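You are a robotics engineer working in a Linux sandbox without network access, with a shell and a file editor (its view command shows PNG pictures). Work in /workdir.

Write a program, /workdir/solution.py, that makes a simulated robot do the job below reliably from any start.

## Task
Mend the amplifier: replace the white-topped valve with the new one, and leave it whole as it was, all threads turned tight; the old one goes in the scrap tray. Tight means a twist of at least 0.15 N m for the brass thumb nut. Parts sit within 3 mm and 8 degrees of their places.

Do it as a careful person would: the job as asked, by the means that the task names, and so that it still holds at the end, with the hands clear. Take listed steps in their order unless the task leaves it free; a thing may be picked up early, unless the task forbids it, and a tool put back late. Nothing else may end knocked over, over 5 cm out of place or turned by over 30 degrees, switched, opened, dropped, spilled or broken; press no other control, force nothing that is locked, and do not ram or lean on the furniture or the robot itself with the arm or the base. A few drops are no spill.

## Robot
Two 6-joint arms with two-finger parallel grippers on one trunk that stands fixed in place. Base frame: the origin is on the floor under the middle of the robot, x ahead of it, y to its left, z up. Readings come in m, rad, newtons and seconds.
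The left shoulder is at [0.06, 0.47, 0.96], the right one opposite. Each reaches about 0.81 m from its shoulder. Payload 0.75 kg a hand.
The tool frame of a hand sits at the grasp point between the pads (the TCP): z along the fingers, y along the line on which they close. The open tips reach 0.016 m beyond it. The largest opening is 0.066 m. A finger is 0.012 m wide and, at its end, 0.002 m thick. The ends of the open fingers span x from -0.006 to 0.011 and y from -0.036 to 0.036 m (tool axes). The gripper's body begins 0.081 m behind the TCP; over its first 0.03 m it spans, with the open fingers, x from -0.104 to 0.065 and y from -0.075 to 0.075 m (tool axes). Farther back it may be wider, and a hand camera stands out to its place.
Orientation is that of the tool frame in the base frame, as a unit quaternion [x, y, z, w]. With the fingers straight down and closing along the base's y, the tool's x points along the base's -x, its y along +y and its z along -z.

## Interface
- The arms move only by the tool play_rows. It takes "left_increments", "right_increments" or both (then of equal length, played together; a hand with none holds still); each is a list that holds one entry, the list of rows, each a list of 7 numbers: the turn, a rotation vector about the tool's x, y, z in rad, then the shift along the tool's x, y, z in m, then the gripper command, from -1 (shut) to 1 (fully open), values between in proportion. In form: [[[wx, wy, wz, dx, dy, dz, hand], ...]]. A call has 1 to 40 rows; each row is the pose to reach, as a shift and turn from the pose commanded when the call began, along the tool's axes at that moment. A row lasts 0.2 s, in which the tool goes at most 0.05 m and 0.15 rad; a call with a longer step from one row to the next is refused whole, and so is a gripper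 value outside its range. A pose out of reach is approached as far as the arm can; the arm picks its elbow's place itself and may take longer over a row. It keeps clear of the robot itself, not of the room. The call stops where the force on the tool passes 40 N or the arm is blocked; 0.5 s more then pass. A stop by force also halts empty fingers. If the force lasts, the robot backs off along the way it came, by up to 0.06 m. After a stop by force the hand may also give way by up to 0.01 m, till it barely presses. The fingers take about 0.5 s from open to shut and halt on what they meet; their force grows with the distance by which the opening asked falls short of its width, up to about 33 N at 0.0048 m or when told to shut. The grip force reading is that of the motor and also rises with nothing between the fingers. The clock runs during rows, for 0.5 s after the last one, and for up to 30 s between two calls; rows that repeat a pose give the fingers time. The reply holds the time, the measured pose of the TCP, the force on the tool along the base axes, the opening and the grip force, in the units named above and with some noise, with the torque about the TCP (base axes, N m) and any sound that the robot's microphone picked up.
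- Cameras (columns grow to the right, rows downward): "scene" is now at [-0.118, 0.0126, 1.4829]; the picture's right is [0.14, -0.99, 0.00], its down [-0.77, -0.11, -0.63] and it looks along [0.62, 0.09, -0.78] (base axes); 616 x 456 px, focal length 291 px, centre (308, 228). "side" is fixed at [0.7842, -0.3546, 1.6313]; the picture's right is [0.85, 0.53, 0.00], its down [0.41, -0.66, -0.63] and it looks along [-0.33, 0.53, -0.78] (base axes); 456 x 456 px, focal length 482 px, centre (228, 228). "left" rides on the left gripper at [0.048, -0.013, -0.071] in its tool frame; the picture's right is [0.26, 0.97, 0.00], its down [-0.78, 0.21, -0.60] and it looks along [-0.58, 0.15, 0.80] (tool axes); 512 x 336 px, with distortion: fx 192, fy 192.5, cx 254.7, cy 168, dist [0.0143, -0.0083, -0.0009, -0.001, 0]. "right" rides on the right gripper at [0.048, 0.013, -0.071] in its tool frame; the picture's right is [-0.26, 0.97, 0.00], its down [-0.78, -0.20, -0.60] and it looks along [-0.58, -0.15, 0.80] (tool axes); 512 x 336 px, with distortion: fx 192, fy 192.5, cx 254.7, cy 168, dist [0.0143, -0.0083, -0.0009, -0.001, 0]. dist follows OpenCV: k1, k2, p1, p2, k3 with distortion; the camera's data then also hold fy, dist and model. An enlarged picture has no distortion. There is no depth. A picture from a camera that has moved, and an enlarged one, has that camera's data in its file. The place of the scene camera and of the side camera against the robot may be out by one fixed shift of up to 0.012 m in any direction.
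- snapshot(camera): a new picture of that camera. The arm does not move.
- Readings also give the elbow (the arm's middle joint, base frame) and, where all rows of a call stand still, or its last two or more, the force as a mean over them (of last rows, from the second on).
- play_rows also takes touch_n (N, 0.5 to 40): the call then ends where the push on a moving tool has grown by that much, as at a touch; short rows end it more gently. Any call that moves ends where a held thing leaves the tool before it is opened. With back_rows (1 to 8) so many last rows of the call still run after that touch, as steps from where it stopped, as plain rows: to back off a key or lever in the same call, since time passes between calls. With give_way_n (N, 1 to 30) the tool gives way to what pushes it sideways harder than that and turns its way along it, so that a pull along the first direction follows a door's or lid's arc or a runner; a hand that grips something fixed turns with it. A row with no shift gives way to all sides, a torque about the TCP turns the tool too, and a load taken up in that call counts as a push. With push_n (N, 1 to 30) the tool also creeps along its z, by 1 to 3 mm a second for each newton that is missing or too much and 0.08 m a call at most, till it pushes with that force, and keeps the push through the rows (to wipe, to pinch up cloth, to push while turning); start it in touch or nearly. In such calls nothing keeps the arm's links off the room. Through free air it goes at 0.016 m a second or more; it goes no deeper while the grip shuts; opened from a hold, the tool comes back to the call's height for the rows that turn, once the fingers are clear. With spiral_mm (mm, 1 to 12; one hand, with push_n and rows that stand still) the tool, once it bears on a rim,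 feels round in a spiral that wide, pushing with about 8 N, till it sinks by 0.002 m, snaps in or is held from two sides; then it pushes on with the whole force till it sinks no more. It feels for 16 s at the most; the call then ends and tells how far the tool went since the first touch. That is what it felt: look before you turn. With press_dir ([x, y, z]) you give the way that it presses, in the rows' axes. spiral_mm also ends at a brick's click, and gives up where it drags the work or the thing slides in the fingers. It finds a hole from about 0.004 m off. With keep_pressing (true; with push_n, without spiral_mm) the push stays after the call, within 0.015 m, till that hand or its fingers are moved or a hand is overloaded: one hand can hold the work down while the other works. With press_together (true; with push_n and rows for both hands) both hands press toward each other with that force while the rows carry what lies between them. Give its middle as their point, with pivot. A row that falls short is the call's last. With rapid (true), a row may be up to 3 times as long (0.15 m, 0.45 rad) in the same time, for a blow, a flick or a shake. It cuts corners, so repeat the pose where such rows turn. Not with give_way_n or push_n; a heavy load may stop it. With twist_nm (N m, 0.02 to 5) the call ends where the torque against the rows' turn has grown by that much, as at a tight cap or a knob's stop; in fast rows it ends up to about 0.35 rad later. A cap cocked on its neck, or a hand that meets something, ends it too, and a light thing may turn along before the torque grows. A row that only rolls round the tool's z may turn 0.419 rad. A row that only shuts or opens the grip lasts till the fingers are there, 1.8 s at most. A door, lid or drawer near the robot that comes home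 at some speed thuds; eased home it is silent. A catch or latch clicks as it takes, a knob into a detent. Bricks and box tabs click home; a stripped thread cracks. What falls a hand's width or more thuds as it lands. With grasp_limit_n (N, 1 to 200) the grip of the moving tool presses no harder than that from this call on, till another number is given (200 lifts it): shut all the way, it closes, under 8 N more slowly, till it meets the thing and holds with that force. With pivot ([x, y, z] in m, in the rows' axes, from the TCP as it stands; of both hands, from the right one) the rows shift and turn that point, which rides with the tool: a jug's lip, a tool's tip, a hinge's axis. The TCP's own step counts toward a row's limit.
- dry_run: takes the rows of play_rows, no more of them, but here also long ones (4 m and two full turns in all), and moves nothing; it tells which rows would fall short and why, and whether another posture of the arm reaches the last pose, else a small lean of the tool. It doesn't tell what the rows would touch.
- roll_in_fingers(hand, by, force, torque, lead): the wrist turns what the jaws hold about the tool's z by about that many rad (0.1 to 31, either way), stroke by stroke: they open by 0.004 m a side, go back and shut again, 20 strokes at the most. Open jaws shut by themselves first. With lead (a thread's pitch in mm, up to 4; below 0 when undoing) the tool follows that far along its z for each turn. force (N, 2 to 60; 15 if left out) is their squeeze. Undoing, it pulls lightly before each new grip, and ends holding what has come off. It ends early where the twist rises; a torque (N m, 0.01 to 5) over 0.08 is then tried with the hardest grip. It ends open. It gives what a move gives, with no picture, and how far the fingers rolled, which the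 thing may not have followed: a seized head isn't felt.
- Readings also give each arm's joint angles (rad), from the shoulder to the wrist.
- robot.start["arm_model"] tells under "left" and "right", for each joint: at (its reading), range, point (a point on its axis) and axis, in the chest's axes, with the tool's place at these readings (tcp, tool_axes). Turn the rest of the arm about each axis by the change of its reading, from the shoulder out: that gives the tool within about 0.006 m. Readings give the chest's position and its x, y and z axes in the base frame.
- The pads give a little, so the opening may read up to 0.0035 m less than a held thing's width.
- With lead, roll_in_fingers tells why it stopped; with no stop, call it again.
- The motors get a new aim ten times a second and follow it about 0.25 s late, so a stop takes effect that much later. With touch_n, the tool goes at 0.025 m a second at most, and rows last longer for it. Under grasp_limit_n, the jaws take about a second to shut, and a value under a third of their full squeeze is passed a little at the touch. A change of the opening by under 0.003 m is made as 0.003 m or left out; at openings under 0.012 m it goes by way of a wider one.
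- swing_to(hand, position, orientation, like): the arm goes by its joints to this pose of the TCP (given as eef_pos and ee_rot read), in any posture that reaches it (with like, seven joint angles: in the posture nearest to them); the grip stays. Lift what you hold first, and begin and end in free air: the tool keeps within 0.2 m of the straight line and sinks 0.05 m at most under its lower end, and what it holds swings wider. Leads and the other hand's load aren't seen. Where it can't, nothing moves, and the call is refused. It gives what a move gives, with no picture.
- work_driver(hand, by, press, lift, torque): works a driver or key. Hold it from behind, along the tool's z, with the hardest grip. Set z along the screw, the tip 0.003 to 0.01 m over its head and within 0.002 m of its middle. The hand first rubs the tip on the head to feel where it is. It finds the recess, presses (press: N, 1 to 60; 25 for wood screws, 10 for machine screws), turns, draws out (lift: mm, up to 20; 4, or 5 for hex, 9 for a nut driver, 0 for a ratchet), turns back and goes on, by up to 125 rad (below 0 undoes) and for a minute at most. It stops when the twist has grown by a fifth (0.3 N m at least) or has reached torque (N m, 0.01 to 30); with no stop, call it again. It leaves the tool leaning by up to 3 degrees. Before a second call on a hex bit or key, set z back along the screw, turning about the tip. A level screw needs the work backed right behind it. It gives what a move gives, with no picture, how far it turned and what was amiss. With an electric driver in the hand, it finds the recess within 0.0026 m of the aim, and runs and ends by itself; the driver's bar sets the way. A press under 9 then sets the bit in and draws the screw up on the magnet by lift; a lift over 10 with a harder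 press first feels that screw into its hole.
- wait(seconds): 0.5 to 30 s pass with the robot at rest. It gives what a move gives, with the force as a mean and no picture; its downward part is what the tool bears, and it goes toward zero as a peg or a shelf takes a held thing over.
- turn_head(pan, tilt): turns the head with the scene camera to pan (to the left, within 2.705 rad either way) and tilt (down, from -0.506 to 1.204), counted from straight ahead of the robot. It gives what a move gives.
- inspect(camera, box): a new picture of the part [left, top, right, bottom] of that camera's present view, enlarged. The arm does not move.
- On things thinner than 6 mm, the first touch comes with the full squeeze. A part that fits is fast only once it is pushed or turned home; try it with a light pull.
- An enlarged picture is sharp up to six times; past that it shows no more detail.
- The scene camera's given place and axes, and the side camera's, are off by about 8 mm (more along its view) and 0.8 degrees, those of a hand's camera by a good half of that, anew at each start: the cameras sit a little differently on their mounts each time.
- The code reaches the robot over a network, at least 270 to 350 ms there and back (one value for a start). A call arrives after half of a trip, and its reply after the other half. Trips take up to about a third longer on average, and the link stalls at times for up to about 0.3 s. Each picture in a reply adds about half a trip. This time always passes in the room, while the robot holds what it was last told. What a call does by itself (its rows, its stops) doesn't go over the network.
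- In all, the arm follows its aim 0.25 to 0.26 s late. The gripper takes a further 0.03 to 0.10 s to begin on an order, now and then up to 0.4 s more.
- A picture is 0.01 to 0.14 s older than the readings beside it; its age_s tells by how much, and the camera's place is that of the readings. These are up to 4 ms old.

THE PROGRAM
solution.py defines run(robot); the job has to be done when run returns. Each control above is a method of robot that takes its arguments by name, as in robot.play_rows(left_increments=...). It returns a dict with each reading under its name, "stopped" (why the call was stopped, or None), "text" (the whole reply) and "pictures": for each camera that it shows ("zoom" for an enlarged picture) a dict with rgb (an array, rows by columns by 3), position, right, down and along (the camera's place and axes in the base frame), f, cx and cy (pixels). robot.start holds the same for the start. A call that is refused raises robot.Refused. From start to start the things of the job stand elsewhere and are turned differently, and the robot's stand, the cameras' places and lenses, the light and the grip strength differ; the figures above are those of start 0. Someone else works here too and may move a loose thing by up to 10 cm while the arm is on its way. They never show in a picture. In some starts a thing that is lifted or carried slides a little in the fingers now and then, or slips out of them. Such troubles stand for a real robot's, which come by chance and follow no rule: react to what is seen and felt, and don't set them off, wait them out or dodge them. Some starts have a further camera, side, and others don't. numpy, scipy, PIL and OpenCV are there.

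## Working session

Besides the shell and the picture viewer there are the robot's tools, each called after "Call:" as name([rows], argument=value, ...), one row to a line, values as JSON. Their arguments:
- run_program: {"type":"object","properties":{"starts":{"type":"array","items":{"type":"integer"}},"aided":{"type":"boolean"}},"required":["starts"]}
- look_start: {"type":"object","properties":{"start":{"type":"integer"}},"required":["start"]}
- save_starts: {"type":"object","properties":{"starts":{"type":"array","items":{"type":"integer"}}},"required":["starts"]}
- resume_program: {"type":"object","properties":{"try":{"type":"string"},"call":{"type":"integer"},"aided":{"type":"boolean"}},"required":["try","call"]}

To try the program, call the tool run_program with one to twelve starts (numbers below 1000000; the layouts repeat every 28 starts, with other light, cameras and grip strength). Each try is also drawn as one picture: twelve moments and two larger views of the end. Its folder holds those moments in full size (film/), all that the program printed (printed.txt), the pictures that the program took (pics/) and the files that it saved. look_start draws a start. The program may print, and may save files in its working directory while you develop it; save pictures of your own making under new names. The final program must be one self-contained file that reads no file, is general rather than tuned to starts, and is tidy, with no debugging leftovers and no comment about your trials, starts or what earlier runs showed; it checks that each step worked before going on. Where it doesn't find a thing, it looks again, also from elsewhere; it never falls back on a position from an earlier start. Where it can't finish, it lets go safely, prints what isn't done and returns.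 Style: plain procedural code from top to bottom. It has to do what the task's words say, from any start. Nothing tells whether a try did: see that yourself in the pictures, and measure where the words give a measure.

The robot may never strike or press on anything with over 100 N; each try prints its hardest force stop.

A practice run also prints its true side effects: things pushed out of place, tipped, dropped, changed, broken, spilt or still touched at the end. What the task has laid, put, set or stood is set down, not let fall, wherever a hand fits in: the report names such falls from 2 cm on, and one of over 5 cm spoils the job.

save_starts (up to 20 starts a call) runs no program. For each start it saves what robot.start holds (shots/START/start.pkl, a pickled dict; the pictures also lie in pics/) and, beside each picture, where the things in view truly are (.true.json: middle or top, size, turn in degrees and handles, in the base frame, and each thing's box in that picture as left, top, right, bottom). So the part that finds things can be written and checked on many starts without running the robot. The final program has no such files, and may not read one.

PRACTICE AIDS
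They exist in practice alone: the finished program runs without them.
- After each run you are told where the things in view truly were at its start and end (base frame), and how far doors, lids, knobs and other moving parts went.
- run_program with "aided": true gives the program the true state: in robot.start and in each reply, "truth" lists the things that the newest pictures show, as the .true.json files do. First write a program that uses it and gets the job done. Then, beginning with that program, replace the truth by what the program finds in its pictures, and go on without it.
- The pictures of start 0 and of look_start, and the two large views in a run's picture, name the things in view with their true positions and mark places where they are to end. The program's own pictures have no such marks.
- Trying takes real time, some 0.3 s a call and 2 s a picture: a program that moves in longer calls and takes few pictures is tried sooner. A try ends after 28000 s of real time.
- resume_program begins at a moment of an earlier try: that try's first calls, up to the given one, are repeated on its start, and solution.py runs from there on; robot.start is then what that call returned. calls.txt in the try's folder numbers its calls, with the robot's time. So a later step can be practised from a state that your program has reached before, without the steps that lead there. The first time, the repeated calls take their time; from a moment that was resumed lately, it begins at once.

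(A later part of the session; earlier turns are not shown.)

```bash
cd /workdir && cat src/c_motion.py
```

```text
# ---------------------------------------------------------------- the arms

def kinematics(arm, joints):
    """The tool pose that the robot reads at these joint angles, and its Jacobian."""
    pose, axes, points = world["chest"], [], []
    for angle, (at, axis, point) in zip(joints, arm["joints"]):
        axes.append(pose[:3, :3] @ axis)
        points.append(apply(pose, point))
        pose = pose @ turned_about(np.eye(4), axis * (angle - at), point)
    pose = pose @ arm["tool"]
    return pose, np.c_[np.cross(axes, pose[:3, 3] - np.array(points)), axes].T


def joints_for(arm, pose, joints):
    for _ in range(80):
        reached, jacobian = kinematics(arm, joints)
        error = difference(pose, reached)
        if norm(error) < 1e-5:
            return joints
        step = np.linalg.solve(jacobian.T @ jacobian + 1e-6 * np.eye(6), jacobian.T @ error)
        joints = joints + step * min(1, 0.3 / np.abs(step).max())
    raise Trouble(f"a pose is out of the {arm['name']} arm's reach")


def reading(arm, name):
    return world["reply"][f"{arm['name']}_{name}"]


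def read_pose(arm):
    return frame(reading(arm, "eef_pos"), Rotation.from_quat(reading(arm, "ee_rot")).as_matrix())


def read_joints(arm):
    return joints_for(arm, read_pose(arm), np.array(reading(arm, "joint angles"))[JOINTS])


def true_pose(arm, joints=None):
    error = world["errors"][arm["errors"]]
    return frame(error[6:]) @ kinematics(arm, (read_joints(arm) if joints is None else joints) + error[:6])[0]


def true_joints_for(arm, pose, joints):
    error = world["errors"][arm["errors"]]
    return joints_for(arm, frame(-error[6:]) @ pose, joints + error[:6]) - error[:6]


def picture_pose(picture):
    axes = np.array([picture["right"], picture["down"], picture["along"]]).T
    return frame(picture["position"], Rotation.from_matrix(axes).as_matrix())


def set_up(robot):
    """Reads the arms' build. The errors are the amplifier's place and turn, then 6 joints and a shift an arm."""
    start = robot.start
    world.update({"robot": robot, "reply": start, "errors": np.zeros(22), "doubt": np.zeros((22, 22)),
                  "chest": frame(start["chest position"]), "valves": {-1, 1}, "nuts": {-1, 1}, "bar on": True})
    world["doubt"][:4, :4] = np.diag([0.03, 0.03, 0.03, 0.2]) ** 2
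    for name, errors in (("left", slice(4, 13)), ("right", slice(13, 22))):
        model = start["arm_model"][name]
        arm = world[name] = {
            "name": name, "errors": errors, "grip": 1.0, "thing": None, "held": None,
            "joints": [(model["at"][j], unit(model["axis"][j]), np.array(model["point"][j])) for j in JOINTS],
            "ranges": np.array(model["range"])[JOINTS], "shoulder": apply(world["chest"], model["point"][1]),
            "tool": frame(model["tcp"], Rotation.from_matrix(np.array(model["tool_axes"]).T).as_matrix()),
            "sag": USUAL_SAG}
        arm["roll sense"] = np.sign(arm["joints"][5][1] @ arm["tool"][:3, 2])
        arm["given mount"] = arm["mount"] = inv(read_pose(arm)) @ picture_pose(start["pictures"][name])
        arm["aim"], jacobian = kinematics(arm, read_joints(arm))
        at_tip = np.c_[jacobian[:3], np.eye(3)] / 0.005
        spread = np.array([0.025, 0.01, 0.01, 0.05, 0.035, 0.04, 0.004, 0.004, 0.003])
        world["doubt"][errors, errors] = inv(np.diag(spread ** -2) + at_tip.T @ at_tip)


def play(arm, aims, **options):
    """Plays commanded poses as rows; returns why the call was cut short, or None."""
    rows, last = [], np.zeros(3)
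    for aim in aims:
        step = inv(arm["aim"]) @ aim
        turn = rotation_vector(step[:3, :3])
        last = min((turn + unit(turn) * 2 * np.pi * k for k in (-1, 0, 1)), key=lambda v: norm(v - last))
        rows.append([float(value) for value in (*last, *step[:3, 3], arm["grip"])])
    reply = world["reply"] = world["robot"].play_rows(**{arm["name"] + "_increments": [rows]}, **options)
    stop = reply["stopped"] or ("out of reach" if "out of reach" in reply["text"] else None)
    arm["aim"] = read_pose(arm) if stop else aims[-1]
    said(arm, stop)  #DEV
    thing = arm["thing"]
    if thing and reading(arm, "width") < thing["width"] - 0.008:
        lose(arm)
        raise Trouble(f"the {thing['name']} slipped out of the fingers")
    return stop


def lose(arm):
    arm["thing"].update(pose=true_pose(arm) @ arm["held"], lost=True)
    arm["thing"] = None


def slack(arm):
    """How far each joint's command has to lead it, beyond its sag, before friction lets it move."""
    pose = read_pose(arm)
    radius = norm((apply(pose, (0, 0, -0.1)) - arm["shoulder"])[:2])
    return np.array([0.0025, 0.017 + (radius - 0.39) * 0.035, 0.007, 0.002, 0.003, 0.003])


def follow(arm, path, free=True):
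    """Leads the joints along a path. In free air, what is left over at its end tells how the joints sag."""
    lead, band, aims = joints_for(arm, arm["aim"], path[0]) - path[0], slack(arm), [arm["aim"]]
    travel = np.abs(path[-1] - path[0])
    least = np.where(travel > 0.0015, np.minimum(0.0015, 0.3 * travel / len(path)), 0.0015)
    for before, after in zip(path, path[1:]):
        way = np.sign(after - before) * (np.abs(after - before) > least)
        lead = np.where(way != 0, arm["sag"] + way * band, np.clip(lead, arm["sag"] - band / 2, arm["sag"] + band / 2))
        last, aim = aims[-1], kinematics(arm, after + lead)[0]
        step = difference(aim, last)
        count = int(max(norm(step[:3]) / 0.048, norm(step[3:]) / 0.145)) + 1
        aims += [between(last, aim, (k + 1) / count) for k in range(count)]
    aims = aims[1:] + aims[-1:]
    for first in range(0, len(aims), 40):
        stop = play(arm, aims[first:first + 40])
        if stop:
            return stop
    if free:
        joints = read_joints(arm)
        lead = joints_for(arm, arm["aim"], joints) - joints
        moved = (joints - path[0]) * way > 0.003
        sag = np.where(moved, arm["sag"] + 0.7 * (lead - way * band - arm["sag"]),
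                       np.clip(arm["sag"], lead - band, lead + band))
        arm["sag"] = np.clip(sag, USUAL_SAG - 0.018, USUAL_SAG + 0.018)
    return None


def route(arm, goal, stride=0.04, joints=None):
    """Joint angles along the straight way to a pose; the wrist rolls the way round that its range allows."""
    path = [read_joints(arm) if joints is None else joints]
    start = true_pose(arm, path[0])
    tilt = tilt_between(start[:3, 2], goal[:3, 2])
    unrolled = frame(goal[:3, 3], rotation(tilt) @ start[:3, :3])
    count = int(max(norm(goal[:3, 3] - start[:3, 3]) / stride, norm(tilt) / 0.12)) + 1
    for k in range(count):
        path.append(true_joints_for(arm, between(start, unrolled, (k + 1) / count), path[-1]))
    path = np.array(path)
    roll_left = rotation_vector(unrolled[:3, :3].T @ goal[:3, :3])[2]
    path[:, 5] = np.linspace(path[0, 5], wrap(path[-1, 5] + arm["roll sense"] * roll_left), len(path))
    if ((path[1:] < arm["ranges"][:, 0] + 0.03) | (path[1:] > arm["ranges"][:, 1] - 0.03)).any():
        raise Trouble(f"a pose is beyond the {arm['name']} arm's joints")
    return path


def move(arm, goal, stride=0.04, within=None, height_within=0.0015):
    """Goes to a pose through free air; with within, it is corrected until it is that near sideways."""
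    for _ in range(3):
        stop = follow(arm, route(arm, goal, stride))
        if not stop:
            break
    else:
        raise Trouble(f"the {arm['name']} arm was stopped: {stop}")
    for _ in range(6 if within else 0):
        error = difference(goal, true_pose(arm))
        if norm(error[:2]) < within and abs(error[2]) < height_within and norm(error[3:]) < 0.02:
            break
        joints, care = read_joints(arm), np.diag([1, 1, 1, 0.05, 0.05, 0.05])
        system = np.vstack([care @ kinematics(arm, joints)[1], np.diag([0.01, 0.03, 0.08, 0.03, 0.01, 0.003])])
        follow(arm, [joints, joints + np.linalg.lstsq(system, np.r_[care @ error, np.zeros(6)], rcond=None)[0]])
    if within: log('move', _, np.round(difference(goal, true_pose(arm)) * 1e3, 1))  #DEV


def nudge(arm, shift, stride=0.004):
    """Shifts a hand that may be touching something, and returns how far it got along that way."""
    start = true_pose(arm)
    follow(arm, route(arm, frame(shift) @ start, stride), free=False)
    return difference(true_pose(arm), start)[:3] @ unit(shift)


def within_reach(arm, pose):
    """The pose, drawn toward the shoulder as far as the arm's reach demands."""
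    wrist = apply(pose, (0, 0, -0.2)) - arm["shoulder"]
    excess = max(norm(wrist[:2]) - np.sqrt(WRIST_REACH ** 2 - wrist[2] ** 2), 0)
    return frame(-excess * unit(wrist * (1, 1, 0))) @ pose


def travel(arm, goal):
    """Goes up, across and down to a pose."""
    start, height = true_pose(arm), TRAVEL_HEIGHT
    if arm["thing"]:
        height += max(arm["held"][2, 3] - 0.04, 0)
    if norm((goal - start)[:2, 3]) > 0.03 or norm(difference(goal, start)[3:]) > 0.3:
        for pose in (start, goal):
            if pose[2, 3] < height - 0.01:
                move(arm, within_reach(arm, raised(pose, height - pose[2, 3])))
    move(arm, goal)


def stand_by(arm):
    """Takes a hand up and to its own side, out of the other's way."""
    pose = reaching(arm, arm["shoulder"] * (1, 0.65, 1) + (0.24, 0, 0.14), 0)
    if norm(difference(pose, true_pose(arm))) > 0.06:
        travel(arm, pose)


def crowding(arm, pose, opening):
    """How deep the hand, with a margin round it, would reach into what stands on the bench."""
    points = apply(pose, hand_points(opening))
    boxes = [(world["amplifier"], box) for box in KEEP_OUT]
    if not world["tray"]["lost"] and arm["thing"] is not world["old valve"]:
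        boxes.append((world["tray"]["pose"], ((-0.065, -0.0375, -0.03), (0.065, 0.0375, 0))))
    margin = np.clip(0.002 + 0.15 * (apply(pose, (0, 0, FINGER_TIP)) - points) @ pose[:3, 2], 0, 0.014)
    depths = []
    for place, (low, high) in boxes:
        local = apply(inv(place), points)
        depths.append((np.minimum(local - low, high - local).min(axis=1) + margin).max().clip(0))
    return sum(depths)


def choose(arm, options, opening):
    """The best of some (cost, tool pose) options that the arm reaches, counting stretch and crowding against them."""
    ranked = []
    for cost, pose in options:
        stretch = norm(apply(pose, (0, 0, -0.2)) - arm["shoulder"]) - WRIST_REACH
        if stretch < 0.015:
            ranked.append((cost + 30 * max(stretch, 0) + 200 * crowding(arm, pose, opening), pose))
    home = true_joints_for(arm, reaching(arm, arm["shoulder"] * (1, 0.4, 1) + (0.25, 0, 0)), np.array(HOME_JOINTS))
    for cost, pose in sorted(ranked, key=lambda option: option[0])[:40]:
        try:
            if abs(route(arm, pose, 0.1, home)[-1, 5]) < 2.93:
                log('chose', np.round(cost, 2), 'lean', np.round(np.degrees(np.arccos(-pose[2, 2]))), 'crowding', np.round(crowding(arm, pose, opening), 4))  #DEV
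                return pose
        except Trouble:
            continue
    raise Trouble(f"the {arm['name']} arm finds no way to get there")


def advance(arm, shift, give=0.003):
    """Advances in short steps until something holds the hand back; returns whether that happened."""
    path, least = route(arm, frame(shift) @ true_pose(arm), 0.0025), 0.002
    for before, after in zip(path, path[1:]):
        stop = follow(arm, [before, after], free=False)
        lag = difference(true_pose(arm, after), true_pose(arm))[:3] @ unit(shift)
        DEV.setdefault('lags', []).append(round(lag * 1e3, 1))  #DEV
        least = min(least, lag)
        if stop or lag > least + give:
            log('   lags', *DEV.pop('lags'), reading(arm, 'force'))  #DEV
            return True
    log('   lags (no touch)', *DEV.pop('lags'))  #DEV
    return False


def holding(arm, point, yaw):
    """The tool pose that has the held thing upright at a point, with the hand at that yaw."""
    tool = inv(arm["held"])
    return frame(point) @ spin(yaw + np.pi / 2 - heading(tool[:3, 1])) @ tool


def relaxed_aim(arm):
    return kinematics(arm, read_joints(arm) + arm["sag"])[0]


def open_hand(arm, opening):
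    arm["grip"], arm["thing"] = float(np.clip(opening / 0.033 - 1, -1, 1)), None
    play(arm, [relaxed_aim(arm)] * 3)


def shut_hand(arm, force):
    """Shuts the fingers and returns how far apart they stay."""
    arm["grip"] = -1.0
    play(arm, [relaxed_aim(arm)] * 5, grasp_limit_n=force)
    return reading(arm, "width")


def roll(arm, angle, step=0.4, **options):
    """Rolls the wrist about the tool's z, which is clockwise seen from above."""
    count = int(abs(angle) / step) + 1
    return play(arm, [arm["aim"] @ spin(angle * min(k + 1, count) / count) for k in range(count + 1)], **options)


def roll_to(arm, joint_angle, **options):
    return roll(arm, arm["roll sense"] * (joint_angle - joints_for(arm, arm["aim"], read_joints(arm))[5]), **options)


def outward(arm, point):
    return unit((point - arm["shoulder"]) * (1, 1, 0))


def reaching(arm, point, yaw=None, reach=WRIST_REACH):
    """The tool at a point, fingers down and leaning outward as far as the arm's reach demands.

    At yaw 0 the camera is on the robot's side; with no yaw it is on the shoulder's side.
    """
    point = np.asarray(point, float)
    out = outward(arm, point)
    for lean in np.radians(np.arange(61)):
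        axes = rotation(np.cross(out, UP) * lean) @ rotation(UP * (heading(out) if yaw is None else yaw)) @ DOWN
        if norm(point - 0.2 * axes[:, 2] - arm["shoulder"]) <= reach:
            break
    return frame(point, axes)


# ---------------------------------------------------------------- looking with the hands

def photograph(arm, target=None, width=300):
    """A picture from a hand's camera: the whole view, or a part of that width around a point."""
    box = [0, 0, 512, 336]
    if target is not None:
        whole = {"pose": true_pose(arm) @ arm["mount"], "f": 192.0, "centre": np.array([256, 168])}
        half = np.array([width, width * 336 / 512]) / 2
        middle = np.clip(project(whole, np.asarray(target, float)), half, (512, 336) - half)
        box = [int(value) for value in (*(middle - half), *(middle + half))]
    picture = world["robot"].inspect(camera=arm["name"], box=box)
    truth(picture)  #DEV
    picture = picture["pictures"]["zoom"]
    joints = joints_for(arm, picture_pose(picture) @ inv(arm["given mount"]), read_joints(arm))
    tool = true_pose(arm, joints)
    return {"image": picture["rgb"].astype(np.float32), "pose": tool @ arm["mount"], "f": picture["f"],
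            "centre": np.array([picture["cx"], picture["cy"]]), "joints": joints, "tool": tool,
            "screens": placed(tool, whole_fingers(reading(arm, "width")))}


def calibrate_camera(arm):
    """Finds how the camera sits on the hand from its view of the open fingers, against changing backgrounds."""
    brightest, model = 0, finger_tips(reading(arm, "width"))
    for turn in (0, -0.7, -0.7, -0.7, 2.8, 0.7):
        if turn:
            roll(arm, turn)
        camera = photograph(arm, apply(true_pose(arm), (0, 0.003, 0)), 280)
        brightest = np.maximum(brightest, camera["image"])
        camera.update(image=brightest, pose=arm["given mount"], screens=[])
        guesses = [slide(camera, frame(camera["pose"][:3, 2] * depth), model, 40)
                   for depth in np.arange(-0.018, 0.0181, 0.003)]
        pose, quality = fit([camera], max(guesses, key=lambda g: g[1])[0], model, [0.005] * 3 + [0.006] * 3)
        log('fingers', arm['name'], quality, pose[:3, 3] * 1e3, np.degrees(rotation_vector(pose[:3, :3])))  #DEV
        if quality > 0.95 or (turn == 0.7 and quality > 0.7):
            arm["mount"] = inv(pose) @ arm["given mount"]
            return
    raise Trouble(f"the {arm['name']} camera does not show its fingers clearly")


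def correct_errors(arm, camera, seen):
    """One Kalman step on the amplifier's place and the arm's errors, from where the arm saw the amplifier."""
    tool, amplifier, errors, doubt = camera["tool"], world["amplifier"], world["errors"], world["doubt"]
    effect = np.zeros((6, 22))
    effect[:3, :3] = -np.eye(3)
    effect[:, 3] = -np.r_[np.cross(UP, tool[:3, 3] - amplifier[:3, 3]), UP]
    effect[:, arm["errors"]] = np.c_[kinematics(arm, camera["joints"])[1], np.eye(6)[:, :3]]
    doubt[arm["errors"], arm["errors"]] += np.diag([0.002] * 6 + [0.0006] * 3) ** 2
    noise = np.diag([0.0002] * 3 + [0.003] * 3) ** 2
    gain = doubt @ effect.T @ inv(effect @ doubt @ effect.T + noise)
    surprise = difference(amplifier @ inv(seen) @ tool, tool)
    log('surprise', np.round(surprise[:3] * 1e3, 1), np.round(np.degrees(surprise[3:]), 2))  #DEV
    step = gain @ surprise
    errors += step
    doubt -= gain @ effect @ doubt
    world["amplifier"] = frame(step[:3]) @ amplifier @ spin(step[3])
    camera_shift = true_pose(arm, camera["joints"]) @ inv(tool)
    camera.update(tool=camera_shift @ tool, pose=camera_shift @ camera["pose"],
                  screens=placed(camera_shift, camera["screens"]))


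def sight_amplifier(arm, camera, reach=16):
    """Corrects the arm's errors from a picture of the amplifier; returns whether that showed it well enough."""
    model, spread = amplifier_model(), [0.01] * 3 + [0.06] * 3
    middle = apply(inv(world["amplifier"]), camera["tool"][:3, 3])
    if arm["thing"]:
        camera["screens"] += screens(placed(camera["tool"] @ arm["held"], arm["thing"]["model"]))
    keep(camera, 'amp', state=(set(world['valves']), set(world['nuts']), world['bar on']))  #DEV
    best, best_quality = None, 0.6
    for guess in (world["amplifier"], slide(camera, world["amplifier"], model, reach)[0]):
        pose, quality = fit([camera], guess, model, spread, middle)
        if quality > best_quality:
            best, best_quality = pose, quality
        if quality > 0.85:
            break
    show([camera], best if best is not None else pose, model, best_quality)  #DEV
    log('amp', np.round(best_quality, 2))  #DEV
    if best is not None:
        correct_errors(arm, camera, best)
    return best is not None


def find_amplifier(arm):
    """Looks for the red bar from one place after another, and fits the whole amplifier there."""
    model, postures = amplifier_model(), [spin(a) for a in np.radians(np.arange(-60, 61, 4))]
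    for x, y in ((0.36, 0.12), (0.44, 0.14), (0.3, 0.05), (0.42, 0.3), (0.36, -0.04)):
        move(arm, reaching(arm, (x, y, BENCH_HEIGHT + 0.33), 0))
        camera = photograph(arm)
        guesses = candidates(camera, BAR, postures, (x + 0.03, y, BENCH_HEIGHT + BAR_TOP), 0.6, 2, 0.002)
        fits = [fit([camera], raised(guess, -BAR_TOP), model, [0.02] * 3 + [0.08] * 3, (0, 0, BAR_TOP))
                for guess in guesses]
        pose, quality = max(fits, key=lambda f: f[1], default=(None, 0))
        if quality > 0.6:
            level = turned_about(pose, tilt_between(pose[:3, 2], UP), camera["tool"][:3, 3])
            world["amplifier"] = level
            correct_errors(arm, camera, pose)
            return
    raise Trouble("the amplifier was not found")
```

```bash
cd /workdir && cat src/d_things.py src/e_nuts.py
```

```text
def sighted_place(arm, point):
    """Sights the amplifier around a point given in its frame."""
    if not sight_amplifier(arm, photograph(arm, apply(world["amplifier"], point))):
        if not sight_amplifier(arm, photograph(arm), 40):
            raise Trouble("the amplifier is not where it was")


# ---------------------------------------------------------------- finding loose things

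def list_things():
    """What is known of each loose thing. Postures place its middle over the surface that it rests on."""
    turns = [spin(angle) for angle in np.radians(np.arange(0, 180, 6))]
    lying = [spin(angle) @ frame(axes=rotation((0, np.pi / 2 + slant, 0))) @ frame((0, 0, -0.05))
             for angle in np.radians(np.arange(0, 360, 10)) for slant in (-0.25, 0, 0.25)]
    common = {"middle": (0, 0, 0), "slants": [0], "pose": None, "lost": True}
    world["nut"] = {side: dict(common, name="nut", model=NUT, marks=marks(NUT, [None, DARK, YELLOW]), size=0.05,
                               postures={NUT_HEIGHT: [np.eye(4)]}, width=0.023, sure=0.5, side=side, height=0.0)
                    for side in (-1, 1)}
    world["bar"] = dict(common, name="bar", model=BAR, marks=BAR, size=0.24, postures={BAR_THICKNESS: turns},
                        width=0.0365, sure=0.65)
    world["tray"] = dict(common, name="tray", model=TRAY, marks=marks(TRAY, [None, None, YELLOW]), size=0.2,
                         postures={0.026: turns}, sure=0.6)
    for name in ("old valve", "new valve"):
        world[name] = dict(common, name=name, model=VALVE, marks=marks(VALVE, [DULL, BRIGHT, BRIGHT, BLUE, DULL, None]),
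                           size=0.16, postures={0.011: lying, 0.05: [frame((0, 0, -0.05))]}, width=0.028, sure=0.66,
                           middle=(0, 0, 0.05), slants=[-0.3, -0.15, 0, 0.15, 0.3])


def close_up(arm, thing, pose):
    """A picture that just takes in a thing at that pose."""
    middle = apply(pose, thing["middle"])
    distance = norm(middle - (true_pose(arm) @ arm["mount"])[:3, 3])
    camera = photograph(arm, middle, np.clip(230 * thing["size"] / distance, 90, 512))
    other = world["left" if arm is world["right"] else "right"]
    camera["screens"] += placed(true_pose(other), whole_fingers(reading(other, "width")))
    if arm["thing"] and arm["thing"] is not thing:
        camera["screens"] += screens(placed(camera["tool"] @ arm["held"], arm["thing"]["model"]))
    keep(camera, thing['name'].replace(' ', ''), guess=pose)  #DEV
    return camera


def sight(arm, thing):
    """Takes a new look at a thing where it was last seen; returns how far it is from there, or None."""
    pose, quality = settle(close_up(arm, thing, thing["pose"]), thing, thing["pose"], [0.006] * 3 + [0.1] * 3)
    shift = norm(apply(pose, thing["middle"]) - apply(thing["pose"], thing["middle"]))
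    log('sight', thing['name'], np.round(quality, 2), np.round(difference(pose @ frame(thing['middle']), thing['pose'] @ frame(thing['middle'])) * [1e3, 1e3, 1e3, 57, 57, 57], 1))  #DEV
    if quality < thing["sure"] - 0.08:
        thing["lost"] = True
        return None
    thing["pose"] = pose
    return shift


def whiteness(camera, pose):
    """How bright the darker parts of a valve's top are, against the brightest things in the picture."""
    points = apply(pose, lathe([(0.004, 0.0935), (0.009, 0.0915), (0.012, 0.088)]))
    facing = (points - apply(pose, (0, 0, 0.08))) @ unit(camera["pose"][:3, 3] - points.mean(axis=0))
    shades = sample(camera["image"], project(camera, points[facing > np.median(facing)])[None]).min(axis=2)
    return np.percentile(shades, 30) / np.percentile(camera["image"], 97)


def is_other(thing, camera, pose):
    """Whether what was found at a pose is another thing of the same shape."""
    middle = apply(pose, thing["middle"])
    if thing["name"] == "nut":
        twin = world["nut"][-thing["side"]]
        return not twin["lost"] and norm(twin["pose"][:3, 3] - middle) < 0.02
    if thing["name"].endswith("valve"):
        log('whiteness', np.round(whiteness(camera, pose), 2))  #DEV
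        return (whiteness(camera, pose) > WHITE) != (thing is world["old valve"])
    return False


def look_around(arm, thing, spot):
    """Searches one picture of the surroundings of a spot, then takes a closer look at the likeliest places."""
    camera = photograph(arm, spot, 380)
    keep(camera, 'search', spot=spot)  #DEV
    camera["screens"] += screens(placed(world["amplifier"], amplifier_model()))
    for level in (BOARD_TOP, CHASSIS_TOP):
        for height, postures in thing["postures"].items():
            centre = np.r_[spot[:2], on_amplifier(z=level + height)[2, 3]]
            for guess in candidates(camera, thing["marks"], postures, centre, 0.346, 3):
                middle = apply(guess, thing["middle"])
                x, y, _ = apply(inv(world["amplifier"]), middle)
                if (level == CHASSIS_TOP) != (-0.04 < x < 0.12 and abs(y) < 0.13):
                    continue
                view = close_up(arm, thing, guess)
                pose, quality = max((settle(view, thing, turned_about(guess, UP * flip, middle), [0.01] * 3 + [0.2] * 3)
                                     for flip in (0, np.pi)), key=lambda f: f[1])
                log('checked', thing['name'], np.round(quality, 2), np.round(apply(pose, thing['middle']), 3))  #DEV
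                if quality > thing["sure"] and not is_other(thing, view, pose):
                    thing.update(pose=pose, lost=False)
                    return True
    return False


def find(arm, thing):
    """Searches the bench for a thing, from where it was last seen outward, twice over with the hand turned."""
    stand_by(world["left" if arm is world["right"] else "right"])
    if not arm["thing"]:
        open_hand(arm, 0.066)
    spots = [on_amplifier(x, y)[:3, 3] for x in (-0.03, 0.15) for y in (-0.42, -0.22, -0.02, 0.18)]
    spots = [spot for spot in spots if norm((spot - arm["shoulder"])[:2]) < 0.78]
    first = on_amplifier(0.06, -0.22)[:3, 3] if thing["pose"] is None else apply(thing["pose"], thing["middle"])
    spots = [np.r_[first[:2], BENCH_HEIGHT]] + sorted(spots, key=lambda spot: norm((spot - first)[:2]))
    for turn in (0.0, 1.0):
        for spot in spots:
            yaw = heading(outward(arm, spot)) + turn * np.sign(arm["shoulder"][1])
            travel(arm, within_reach(arm, frame(spot + 0.24 * UP, rotation(UP * yaw) @ DOWN)))
            if look_around(arm, thing, spot):
                return
    raise Trouble(f"the {thing['name']} was not found")


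# ---------------------------------------------------------------- picking up and setting down

def take_hold(arm, thing, force):
    """Shuts the fingers on a thing; returns whether they met it."""
    width = shut_hand(arm, force)
    log('took', thing['name'], width)  #DEV
    if abs(width - thing["width"]) > 0.004:
        return False
    arm["thing"], arm["held"] = thing, inv(true_pose(arm)) @ thing["pose"]
    return True


def measure_hold(arm):
    """Looks at how the held thing sits in the fingers."""
    thing = arm["thing"]
    camera = close_up(arm, thing, true_pose(arm) @ arm["held"])
    camera.update(pose=arm["mount"], screens=placed(inv(camera["tool"]), camera["screens"]))
    held, quality = settle(camera, thing, arm["held"], [0.004, 0.002, 0.004, 0.04, 0.1, 0.04])
    log('hold', thing['name'], np.round(quality, 2), np.round(difference(held @ frame(thing['middle']), arm['held'] @ frame(thing['middle'])) * [1e3, 1e3, 1e3, 57, 57, 57], 1), 'at', np.round(held[:3, 3] * 1e3, 1), np.round(held[:3, 2], 3))  #DEV
    if quality < 0.35:
        raise Trouble(f"the {thing['name']} is not seen clearly in the hand")
    arm["held"] = held if thing is world["bar"] else squared(held, np.array([0, 1, 0]))


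def pick_up(arm, thing, grips, force):
    """Picks up a loose thing with the best of the grips that the function grips offers."""
    opening, misses = thing["width"] + 0.018, 0
    for _ in range(8):
        if arm["thing"] is thing:
            return
        if thing["lost"]:
            find(arm, thing)
        grip = choose(arm, grips(arm, thing, misses), opening)
        travel(arm, backed(grip, 0.045))
        open_hand(arm, opening)
        grip = inv(thing["pose"]) @ grip
        shift = sight(arm, thing)
        if shift is None or shift > 0.015:
            continue
        move(arm, backed(thing["pose"] @ grip, 0.02), 0.01, 0.001)
        if sight(arm, thing) is None:
            continue
        grip = thing["pose"] @ grip
        move(arm, backed(grip, 0.012), 0.01, 0.001)
        if advance(arm, (grip - true_pose(arm))[:3, 3]):
            open_hand(arm, thing["width"] + 0.008)
            advance(arm, (grip - true_pose(arm))[:3, 3])
        if take_hold(arm, thing, force):
            nudge(arm, 0.025 * UP, 0.008)
            measure_hold(arm)
        else:
            misses += 1
            open_hand(arm, opening)
            move(arm, backed(true_pose(arm), 0.04), 0.015)
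    if arm["thing"] is not thing:
        raise Trouble(f"the {thing['name']} could not be picked up")


def set_down(arm, goal, room=0.018):
    """Lowers the held thing until it rests, lets go and draws back."""
    travel(arm, raised(goal, 0.035))
    move(arm, raised(goal, 0.008), 0.01)
    if not advance(arm, -0.024 * UP):
        raise Trouble(f"the {arm['thing']['name']} met nothing to rest on")
    let_go(arm, room)


def let_go(arm, room=0.018, back=0.035):
    thing = arm["thing"]
    thing.update(pose=true_pose(arm) @ arm["held"], lost=False)
    open_hand(arm, thing["width"] + room)
    move(arm, backed(true_pose(arm), back), 0.015)


def approach(arm, goal, target):
    """Comes down over a pose on the amplifier, sighting it around target; returns where that pose then is."""
    goal = inv(world["amplifier"]) @ goal
    travel(arm, within_reach(arm, raised(world["amplifier"] @ goal, 0.05)))
    sighted_place(arm, target)
    move(arm, within_reach(arm, raised(world["amplifier"] @ goal, 0.025)))
    sighted_place(arm, target)
    return world["amplifier"] @ goal


# ---------------------------------------------------------------- the thumb nuts

def stud_point(side, height=0.0):
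    """The middle of a nut's top when it stands that high over the bar."""
    return on_amplifier(0, side * STUD_Y, BAR_TOP + NUT_HEIGHT + height)[:3, 3]


def nut_grip(top, lean, yaw, offset=0.0035):
    """The tool holding a nut; offset is how far the nut lies off the wrist's axis, toward the fingers' middle."""
    axes = rotation(UP * yaw) @ rotation((0, -lean, 0)) @ DOWN
    return frame(top - 0.0055 * UP - axes @ (offset, 0, 0.0115), axes)


def nut_posture(arm, top):
    """Lean and yaw for turning a nut: upright enough to roll the wrist, or else leaning for short strokes."""
    yaw = heading(outward(arm, top))
    for lean in np.radians(np.arange(41)):
        grip = nut_grip(top, lean, yaw + (0 if lean < ROLLING_LEAN else SHORT_STROKE))
        if norm(apply(grip, (0, 0, -0.2)) - arm["shoulder"]) <= WRIST_REACH + 0.005:
            return lean, yaw
    raise Trouble("a nut is out of reach")


def swing(arm, centre, angle, free=False):
    """Turns the whole hand about the upright through centre; a positive angle undoes a nut."""
    path, start, count = [read_joints(arm)], true_pose(arm), int(abs(angle) / 0.12) + 1
    for share in np.arange(1, count + 1) / count:
        path.append(true_joints_for(arm, turned_about(start, UP * angle * share, centre), path[-1]))
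    return follow(arm, path, free)


def start_stroke(arm, top, way, rolling):
    """Brings the open fingers round a nut, wound back for a stroke: way 1 undoes it, way -1 does it up."""
    lean, yaw = nut_posture(arm, top)
    open_hand(arm, 0.038)
    if rolling:
        roll_to(arm, -way * ROLL_LIMIT)
        grip = nut_grip(top, lean, yaw, 0.0) @ spin(way * ROLL_LIMIT)
    else:
        grip = nut_grip(top, lean, yaw - way * SHORT_STROKE)
        if abs(read_joints(arm)[5]) > 1.5:
            roll_to(arm, -way * SHORT_STROKE)
        swing(arm, top, wrap(heading(grip[:3, 1]) - heading(true_pose(arm)[:3, 1])), True)
    move(arm, grip, 0.01, 0.0012, 0.002)


def grip_on_stud(arm, nut, force):
    if shut_hand(arm, force) < 0.018:
        world["nuts"].discard(nut["side"])
        nut["lost"] = True
        raise Trouble("a nut is no longer on its stud")


def stroke(arm, nut, way, force):
    """Turns the nut on a stud by one stroke; returns how far that carries it along the thread."""
    top = stud_point(nut["side"], min(nut["height"], THREAD))
    rolling = nut_posture(arm, top)[0] < ROLLING_LEAN
    start_stroke(arm, top, way, rolling)
    grip_on_stud(arm, nut, force)
    if rolling:
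        roll_to(arm, way * ROLL_LIMIT)
    else:
        swing(arm, top, 2 * way * SHORT_STROKE)
    return PITCH * (ROLL_LIMIT if rolling else SHORT_STROKE) / np.pi


def comes_along(arm):
    """Lifts a lightly held nut. The fingers slide off one that the thread still holds."""
    arm["thing"], start = None, true_pose(arm)[2, 3]
    for _ in range(4):
        risen = true_pose(arm)[2, 3] - start
        if risen < 0.016:
            nudge(arm, (0.022 - risen) * UP)
    play(arm, [arm["aim"]] * 4)
    log('comes along?', np.round(risen * 1e3), reading(arm, 'width'))  #DEV
    return reading(arm, "width") > 0.018


def nut_grips(arm, nut, misses):
    needed = nut_posture(arm, stud_point(nut["side"]))[0]
    return [(abs(yaw) + 0.5 * lean + 4 * (lean < needed), nut_grip(nut["pose"][:3, 3], lean, yaw))
            for yaw in np.radians(np.arange(-180, 180, 15)) for lean in (needed, 0.0, needed + 0.25)]


def park_nut(arm):
    point = on_amplifier(-0.055, 0.18 + 0.025 * arm["thing"]["side"], BOARD_TOP + NUT_HEIGHT)[:3, 3]
    set_down(arm, choose(arm, [(abs(yaw), holding(arm, point, yaw)) for yaw in np.arange(-1.5, 1.6, 0.25)], 0.041))


def unscrew(arm, nut):
    """Undoes a nut stroke by stroke; near the thread's end it is let go only when it will not lift off."""
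    side = nut["side"]
    approach(arm, nut_grip(stud_point(side), *nut_posture(arm, stud_point(side))), (0, 0.06 * side, BAR_TOP))
    while nut["height"] < 2 * THREAD:
        nut["pose"] = frame(stud_point(side, min(nut["height"], THREAD)))
        nut["height"] += stroke(arm, nut, 1, LIGHT_GRIP if nut["height"] else FULL_GRIP)
        held = inv(true_pose(arm)) @ frame(stud_point(side, min(nut["height"], THREAD)))
        if nut["height"] > THREAD - 0.0007 and comes_along(arm):
            world["nuts"].discard(side)
            arm["thing"], arm["held"] = nut, held
            shut_hand(arm, FIRM_GRIP)
            measure_hold(arm)
            return
    raise Trouble("a nut does not come off")


def take_off_nut(side):
    arm, nut = world["left"], world["nut"][side]
    if side in world["nuts"]:
        unscrew(arm, nut)
    pick_up(arm, nut, nut_grips, FIRM_GRIP)
    park_nut(arm)


def twist(arm):
    """The torque with which a nut resists being done up, as the wrist's motor feels it."""
    axis = true_pose(arm)[:3, 2]
    return np.dot(reading(arm, "torque"), axis) / axis[2]


def start_thread(arm, nut):
    """Sets the held nut on its stud and turns it until the thread holds it."""
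    side = nut["side"]
    yaw = nut_posture(arm, stud_point(side))[1] + SHORT_STROKE
    for _ in range(5):
        approach(arm, holding(arm, stud_point(side, THREAD), yaw), (0, 0.07 * side, BAR_TOP))
        measure_hold(arm)
        move(arm, holding(arm, stud_point(side, THREAD + 0.005), yaw), 0.005, 0.0005)
        advance(arm, -0.012 * UP, 0.002)
        log('on stud', np.round(((true_pose(arm) @ arm['held'])[:3, 3] - stud_point(side)) * 1e3, 1))  #DEV
        swing(arm, stud_point(side), -2 * SHORT_STROKE)
        shut_hand(arm, LIGHT_GRIP)
        if not comes_along(arm):
            nut["height"] = THREAD - 0.0003
            world["nuts"].add(side)
            return
        arm["thing"] = nut
        shut_hand(arm, FIRM_GRIP)
    raise Trouble("a nut does not catch its thread")


def tighten(arm, nut):
    """Turns a nut in small steps until it resists with the tightening torque."""
    top, friction = stud_point(nut["side"]), None
    for _ in range(10):
        start_stroke(arm, top, -1, False)
        if friction is None:
            friction = np.mean([twist(arm) for _ in range(4) if not swing(arm, top, -0.03)])
            log('friction', friction)  #DEV
        grip_on_stud(arm, nut, FULL_GRIP)
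        turned, felt = 0.0, [0.0]
        while turned < 2 * SHORT_STROKE - 0.1 and reading(arm, "width") > 0.0205:
            step = 0.15 if felt[-1] < 0.1 else 0.04
            swing(arm, top, -step)
            turned += step
            felt.append(twist(arm) - friction)
            if np.mean(felt[-2:]) > TIGHTENING_TORQUE:
                log('felt', np.round(felt, 2), reading(arm, 'width'))  #DEV
                return
        log('felt', np.round(felt, 2), reading(arm, 'width'))  #DEV
    raise Trouble("a nut does not come tight")


def put_on_nut(side):
    arm, nut = world["left"], world["nut"][side]
    if side not in world["nuts"]:
        pick_up(arm, nut, nut_grips, FIRM_GRIP)
        if np.arcsin(-arm["held"][0, 2]) < nut_posture(arm, stud_point(side))[0] - 0.12:
            park_nut(arm)
            pick_up(arm, nut, nut_grips, FIRM_GRIP)
        start_thread(arm, nut)
        checkpoint(f'started{side}')  #DEV
    else:
        approach(arm, nut_grip(stud_point(side), *nut_posture(arm, stud_point(side))), (0, 0.06 * side, BAR_TOP))
    step = 0.0
    while nut["height"] > step + 0.0001:
        step = stroke(arm, nut, -1, LIGHT_GRIP)
        nut["height"] -= step
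    checkpoint(f'rundown{side}')  #DEV
    tighten(arm, nut)
    open_hand(arm, 0.04)
    move(arm, within_reach(arm, raised(true_pose(arm), 0.035)), 0.015)


# ---------------------------------------------------------------- the retainer bar

def bar_grip(lean=0.0):
    """The tool holding the bar across its middle, in the bar's frame, with the camera toward its y."""
    axes = rotation(UP * -np.pi / 2) @ rotation((0, -lean, 0)) @ DOWN
    return frame((0, 0, -0.0073) - axes @ (0.0035, 0, FINGER_TIP), axes)


def bar_grips(arm, bar, misses):
    grips = [(lean, bar["pose"] @ spin(flip) @ bar_grip(lean)) for flip in (0, np.pi) for lean in (0, 0.2)]
    return [(lean + 0.3 * pose[:3, 0] @ outward(arm, pose[:3, 3]), pose) for lean, pose in grips]


def take_off_bar():
    arm, bar = world["left"], world["bar"]
    if world["bar on"]:
        open_hand(arm, 0.056)
        move(arm, approach(arm, on_amplifier(z=BAR_TOP) @ bar_grip(), (0, 0, BAR_TOP)), 0.01, 0.001, 0.001)
        bar.update(pose=on_amplifier(z=BAR_TOP), lost=False)
        if not take_hold(arm, bar, FULL_GRIP):
            raise Trouble("the bar was not gripped")
        nudge(arm, 0.025 * UP)
        world["bar on"] = False
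        measure_hold(arm)
        checkpoint('barheld')  #DEV
    pick_up(arm, bar, bar_grips, FULL_GRIP)
    rest = on_amplifier(0.06, 0.19, BOARD_TOP + BAR_THICKNESS) @ spin(np.pi / 2)
    poses = [rest @ spin(flip) @ inv(arm["held"]) for flip in (0, np.pi)]
    set_down(arm, min(poses, key=lambda pose: pose[0, 0]))


def put_on_bar():
    arm, bar = world["left"], world["bar"]
    pick_up(arm, bar, bar_grips, FULL_GRIP)
    if arm["held"][0, 1] < 0:
        arm["held"] = arm["held"] @ spin(np.pi)
    for _ in range(6):
        approach(arm, on_amplifier(z=BAR_TOP + 0.005) @ inv(arm["held"]), (0, 0, BAR_TOP))
        measure_hold(arm)
        move(arm, on_amplifier(z=BAR_TOP + 0.019) @ inv(arm["held"]), 0.005, 0.0005)
        advance(arm, -0.03 * UP)
        measure_hold(arm)
        off = difference(true_pose(arm) @ arm["held"], on_amplifier(z=BAR_TOP))
        log('bar', np.round(off * [1e3, 1e3, 1e3, 57, 57, 57], 1))  #DEV
        if off[2] < 0.003 and norm(off[3:5]) < 0.05:
            let_go(arm)
            world["bar on"] = True
            return
        nudge(arm, 0.025 * UP)
    raise Trouble("the bar does not go onto its studs")
```

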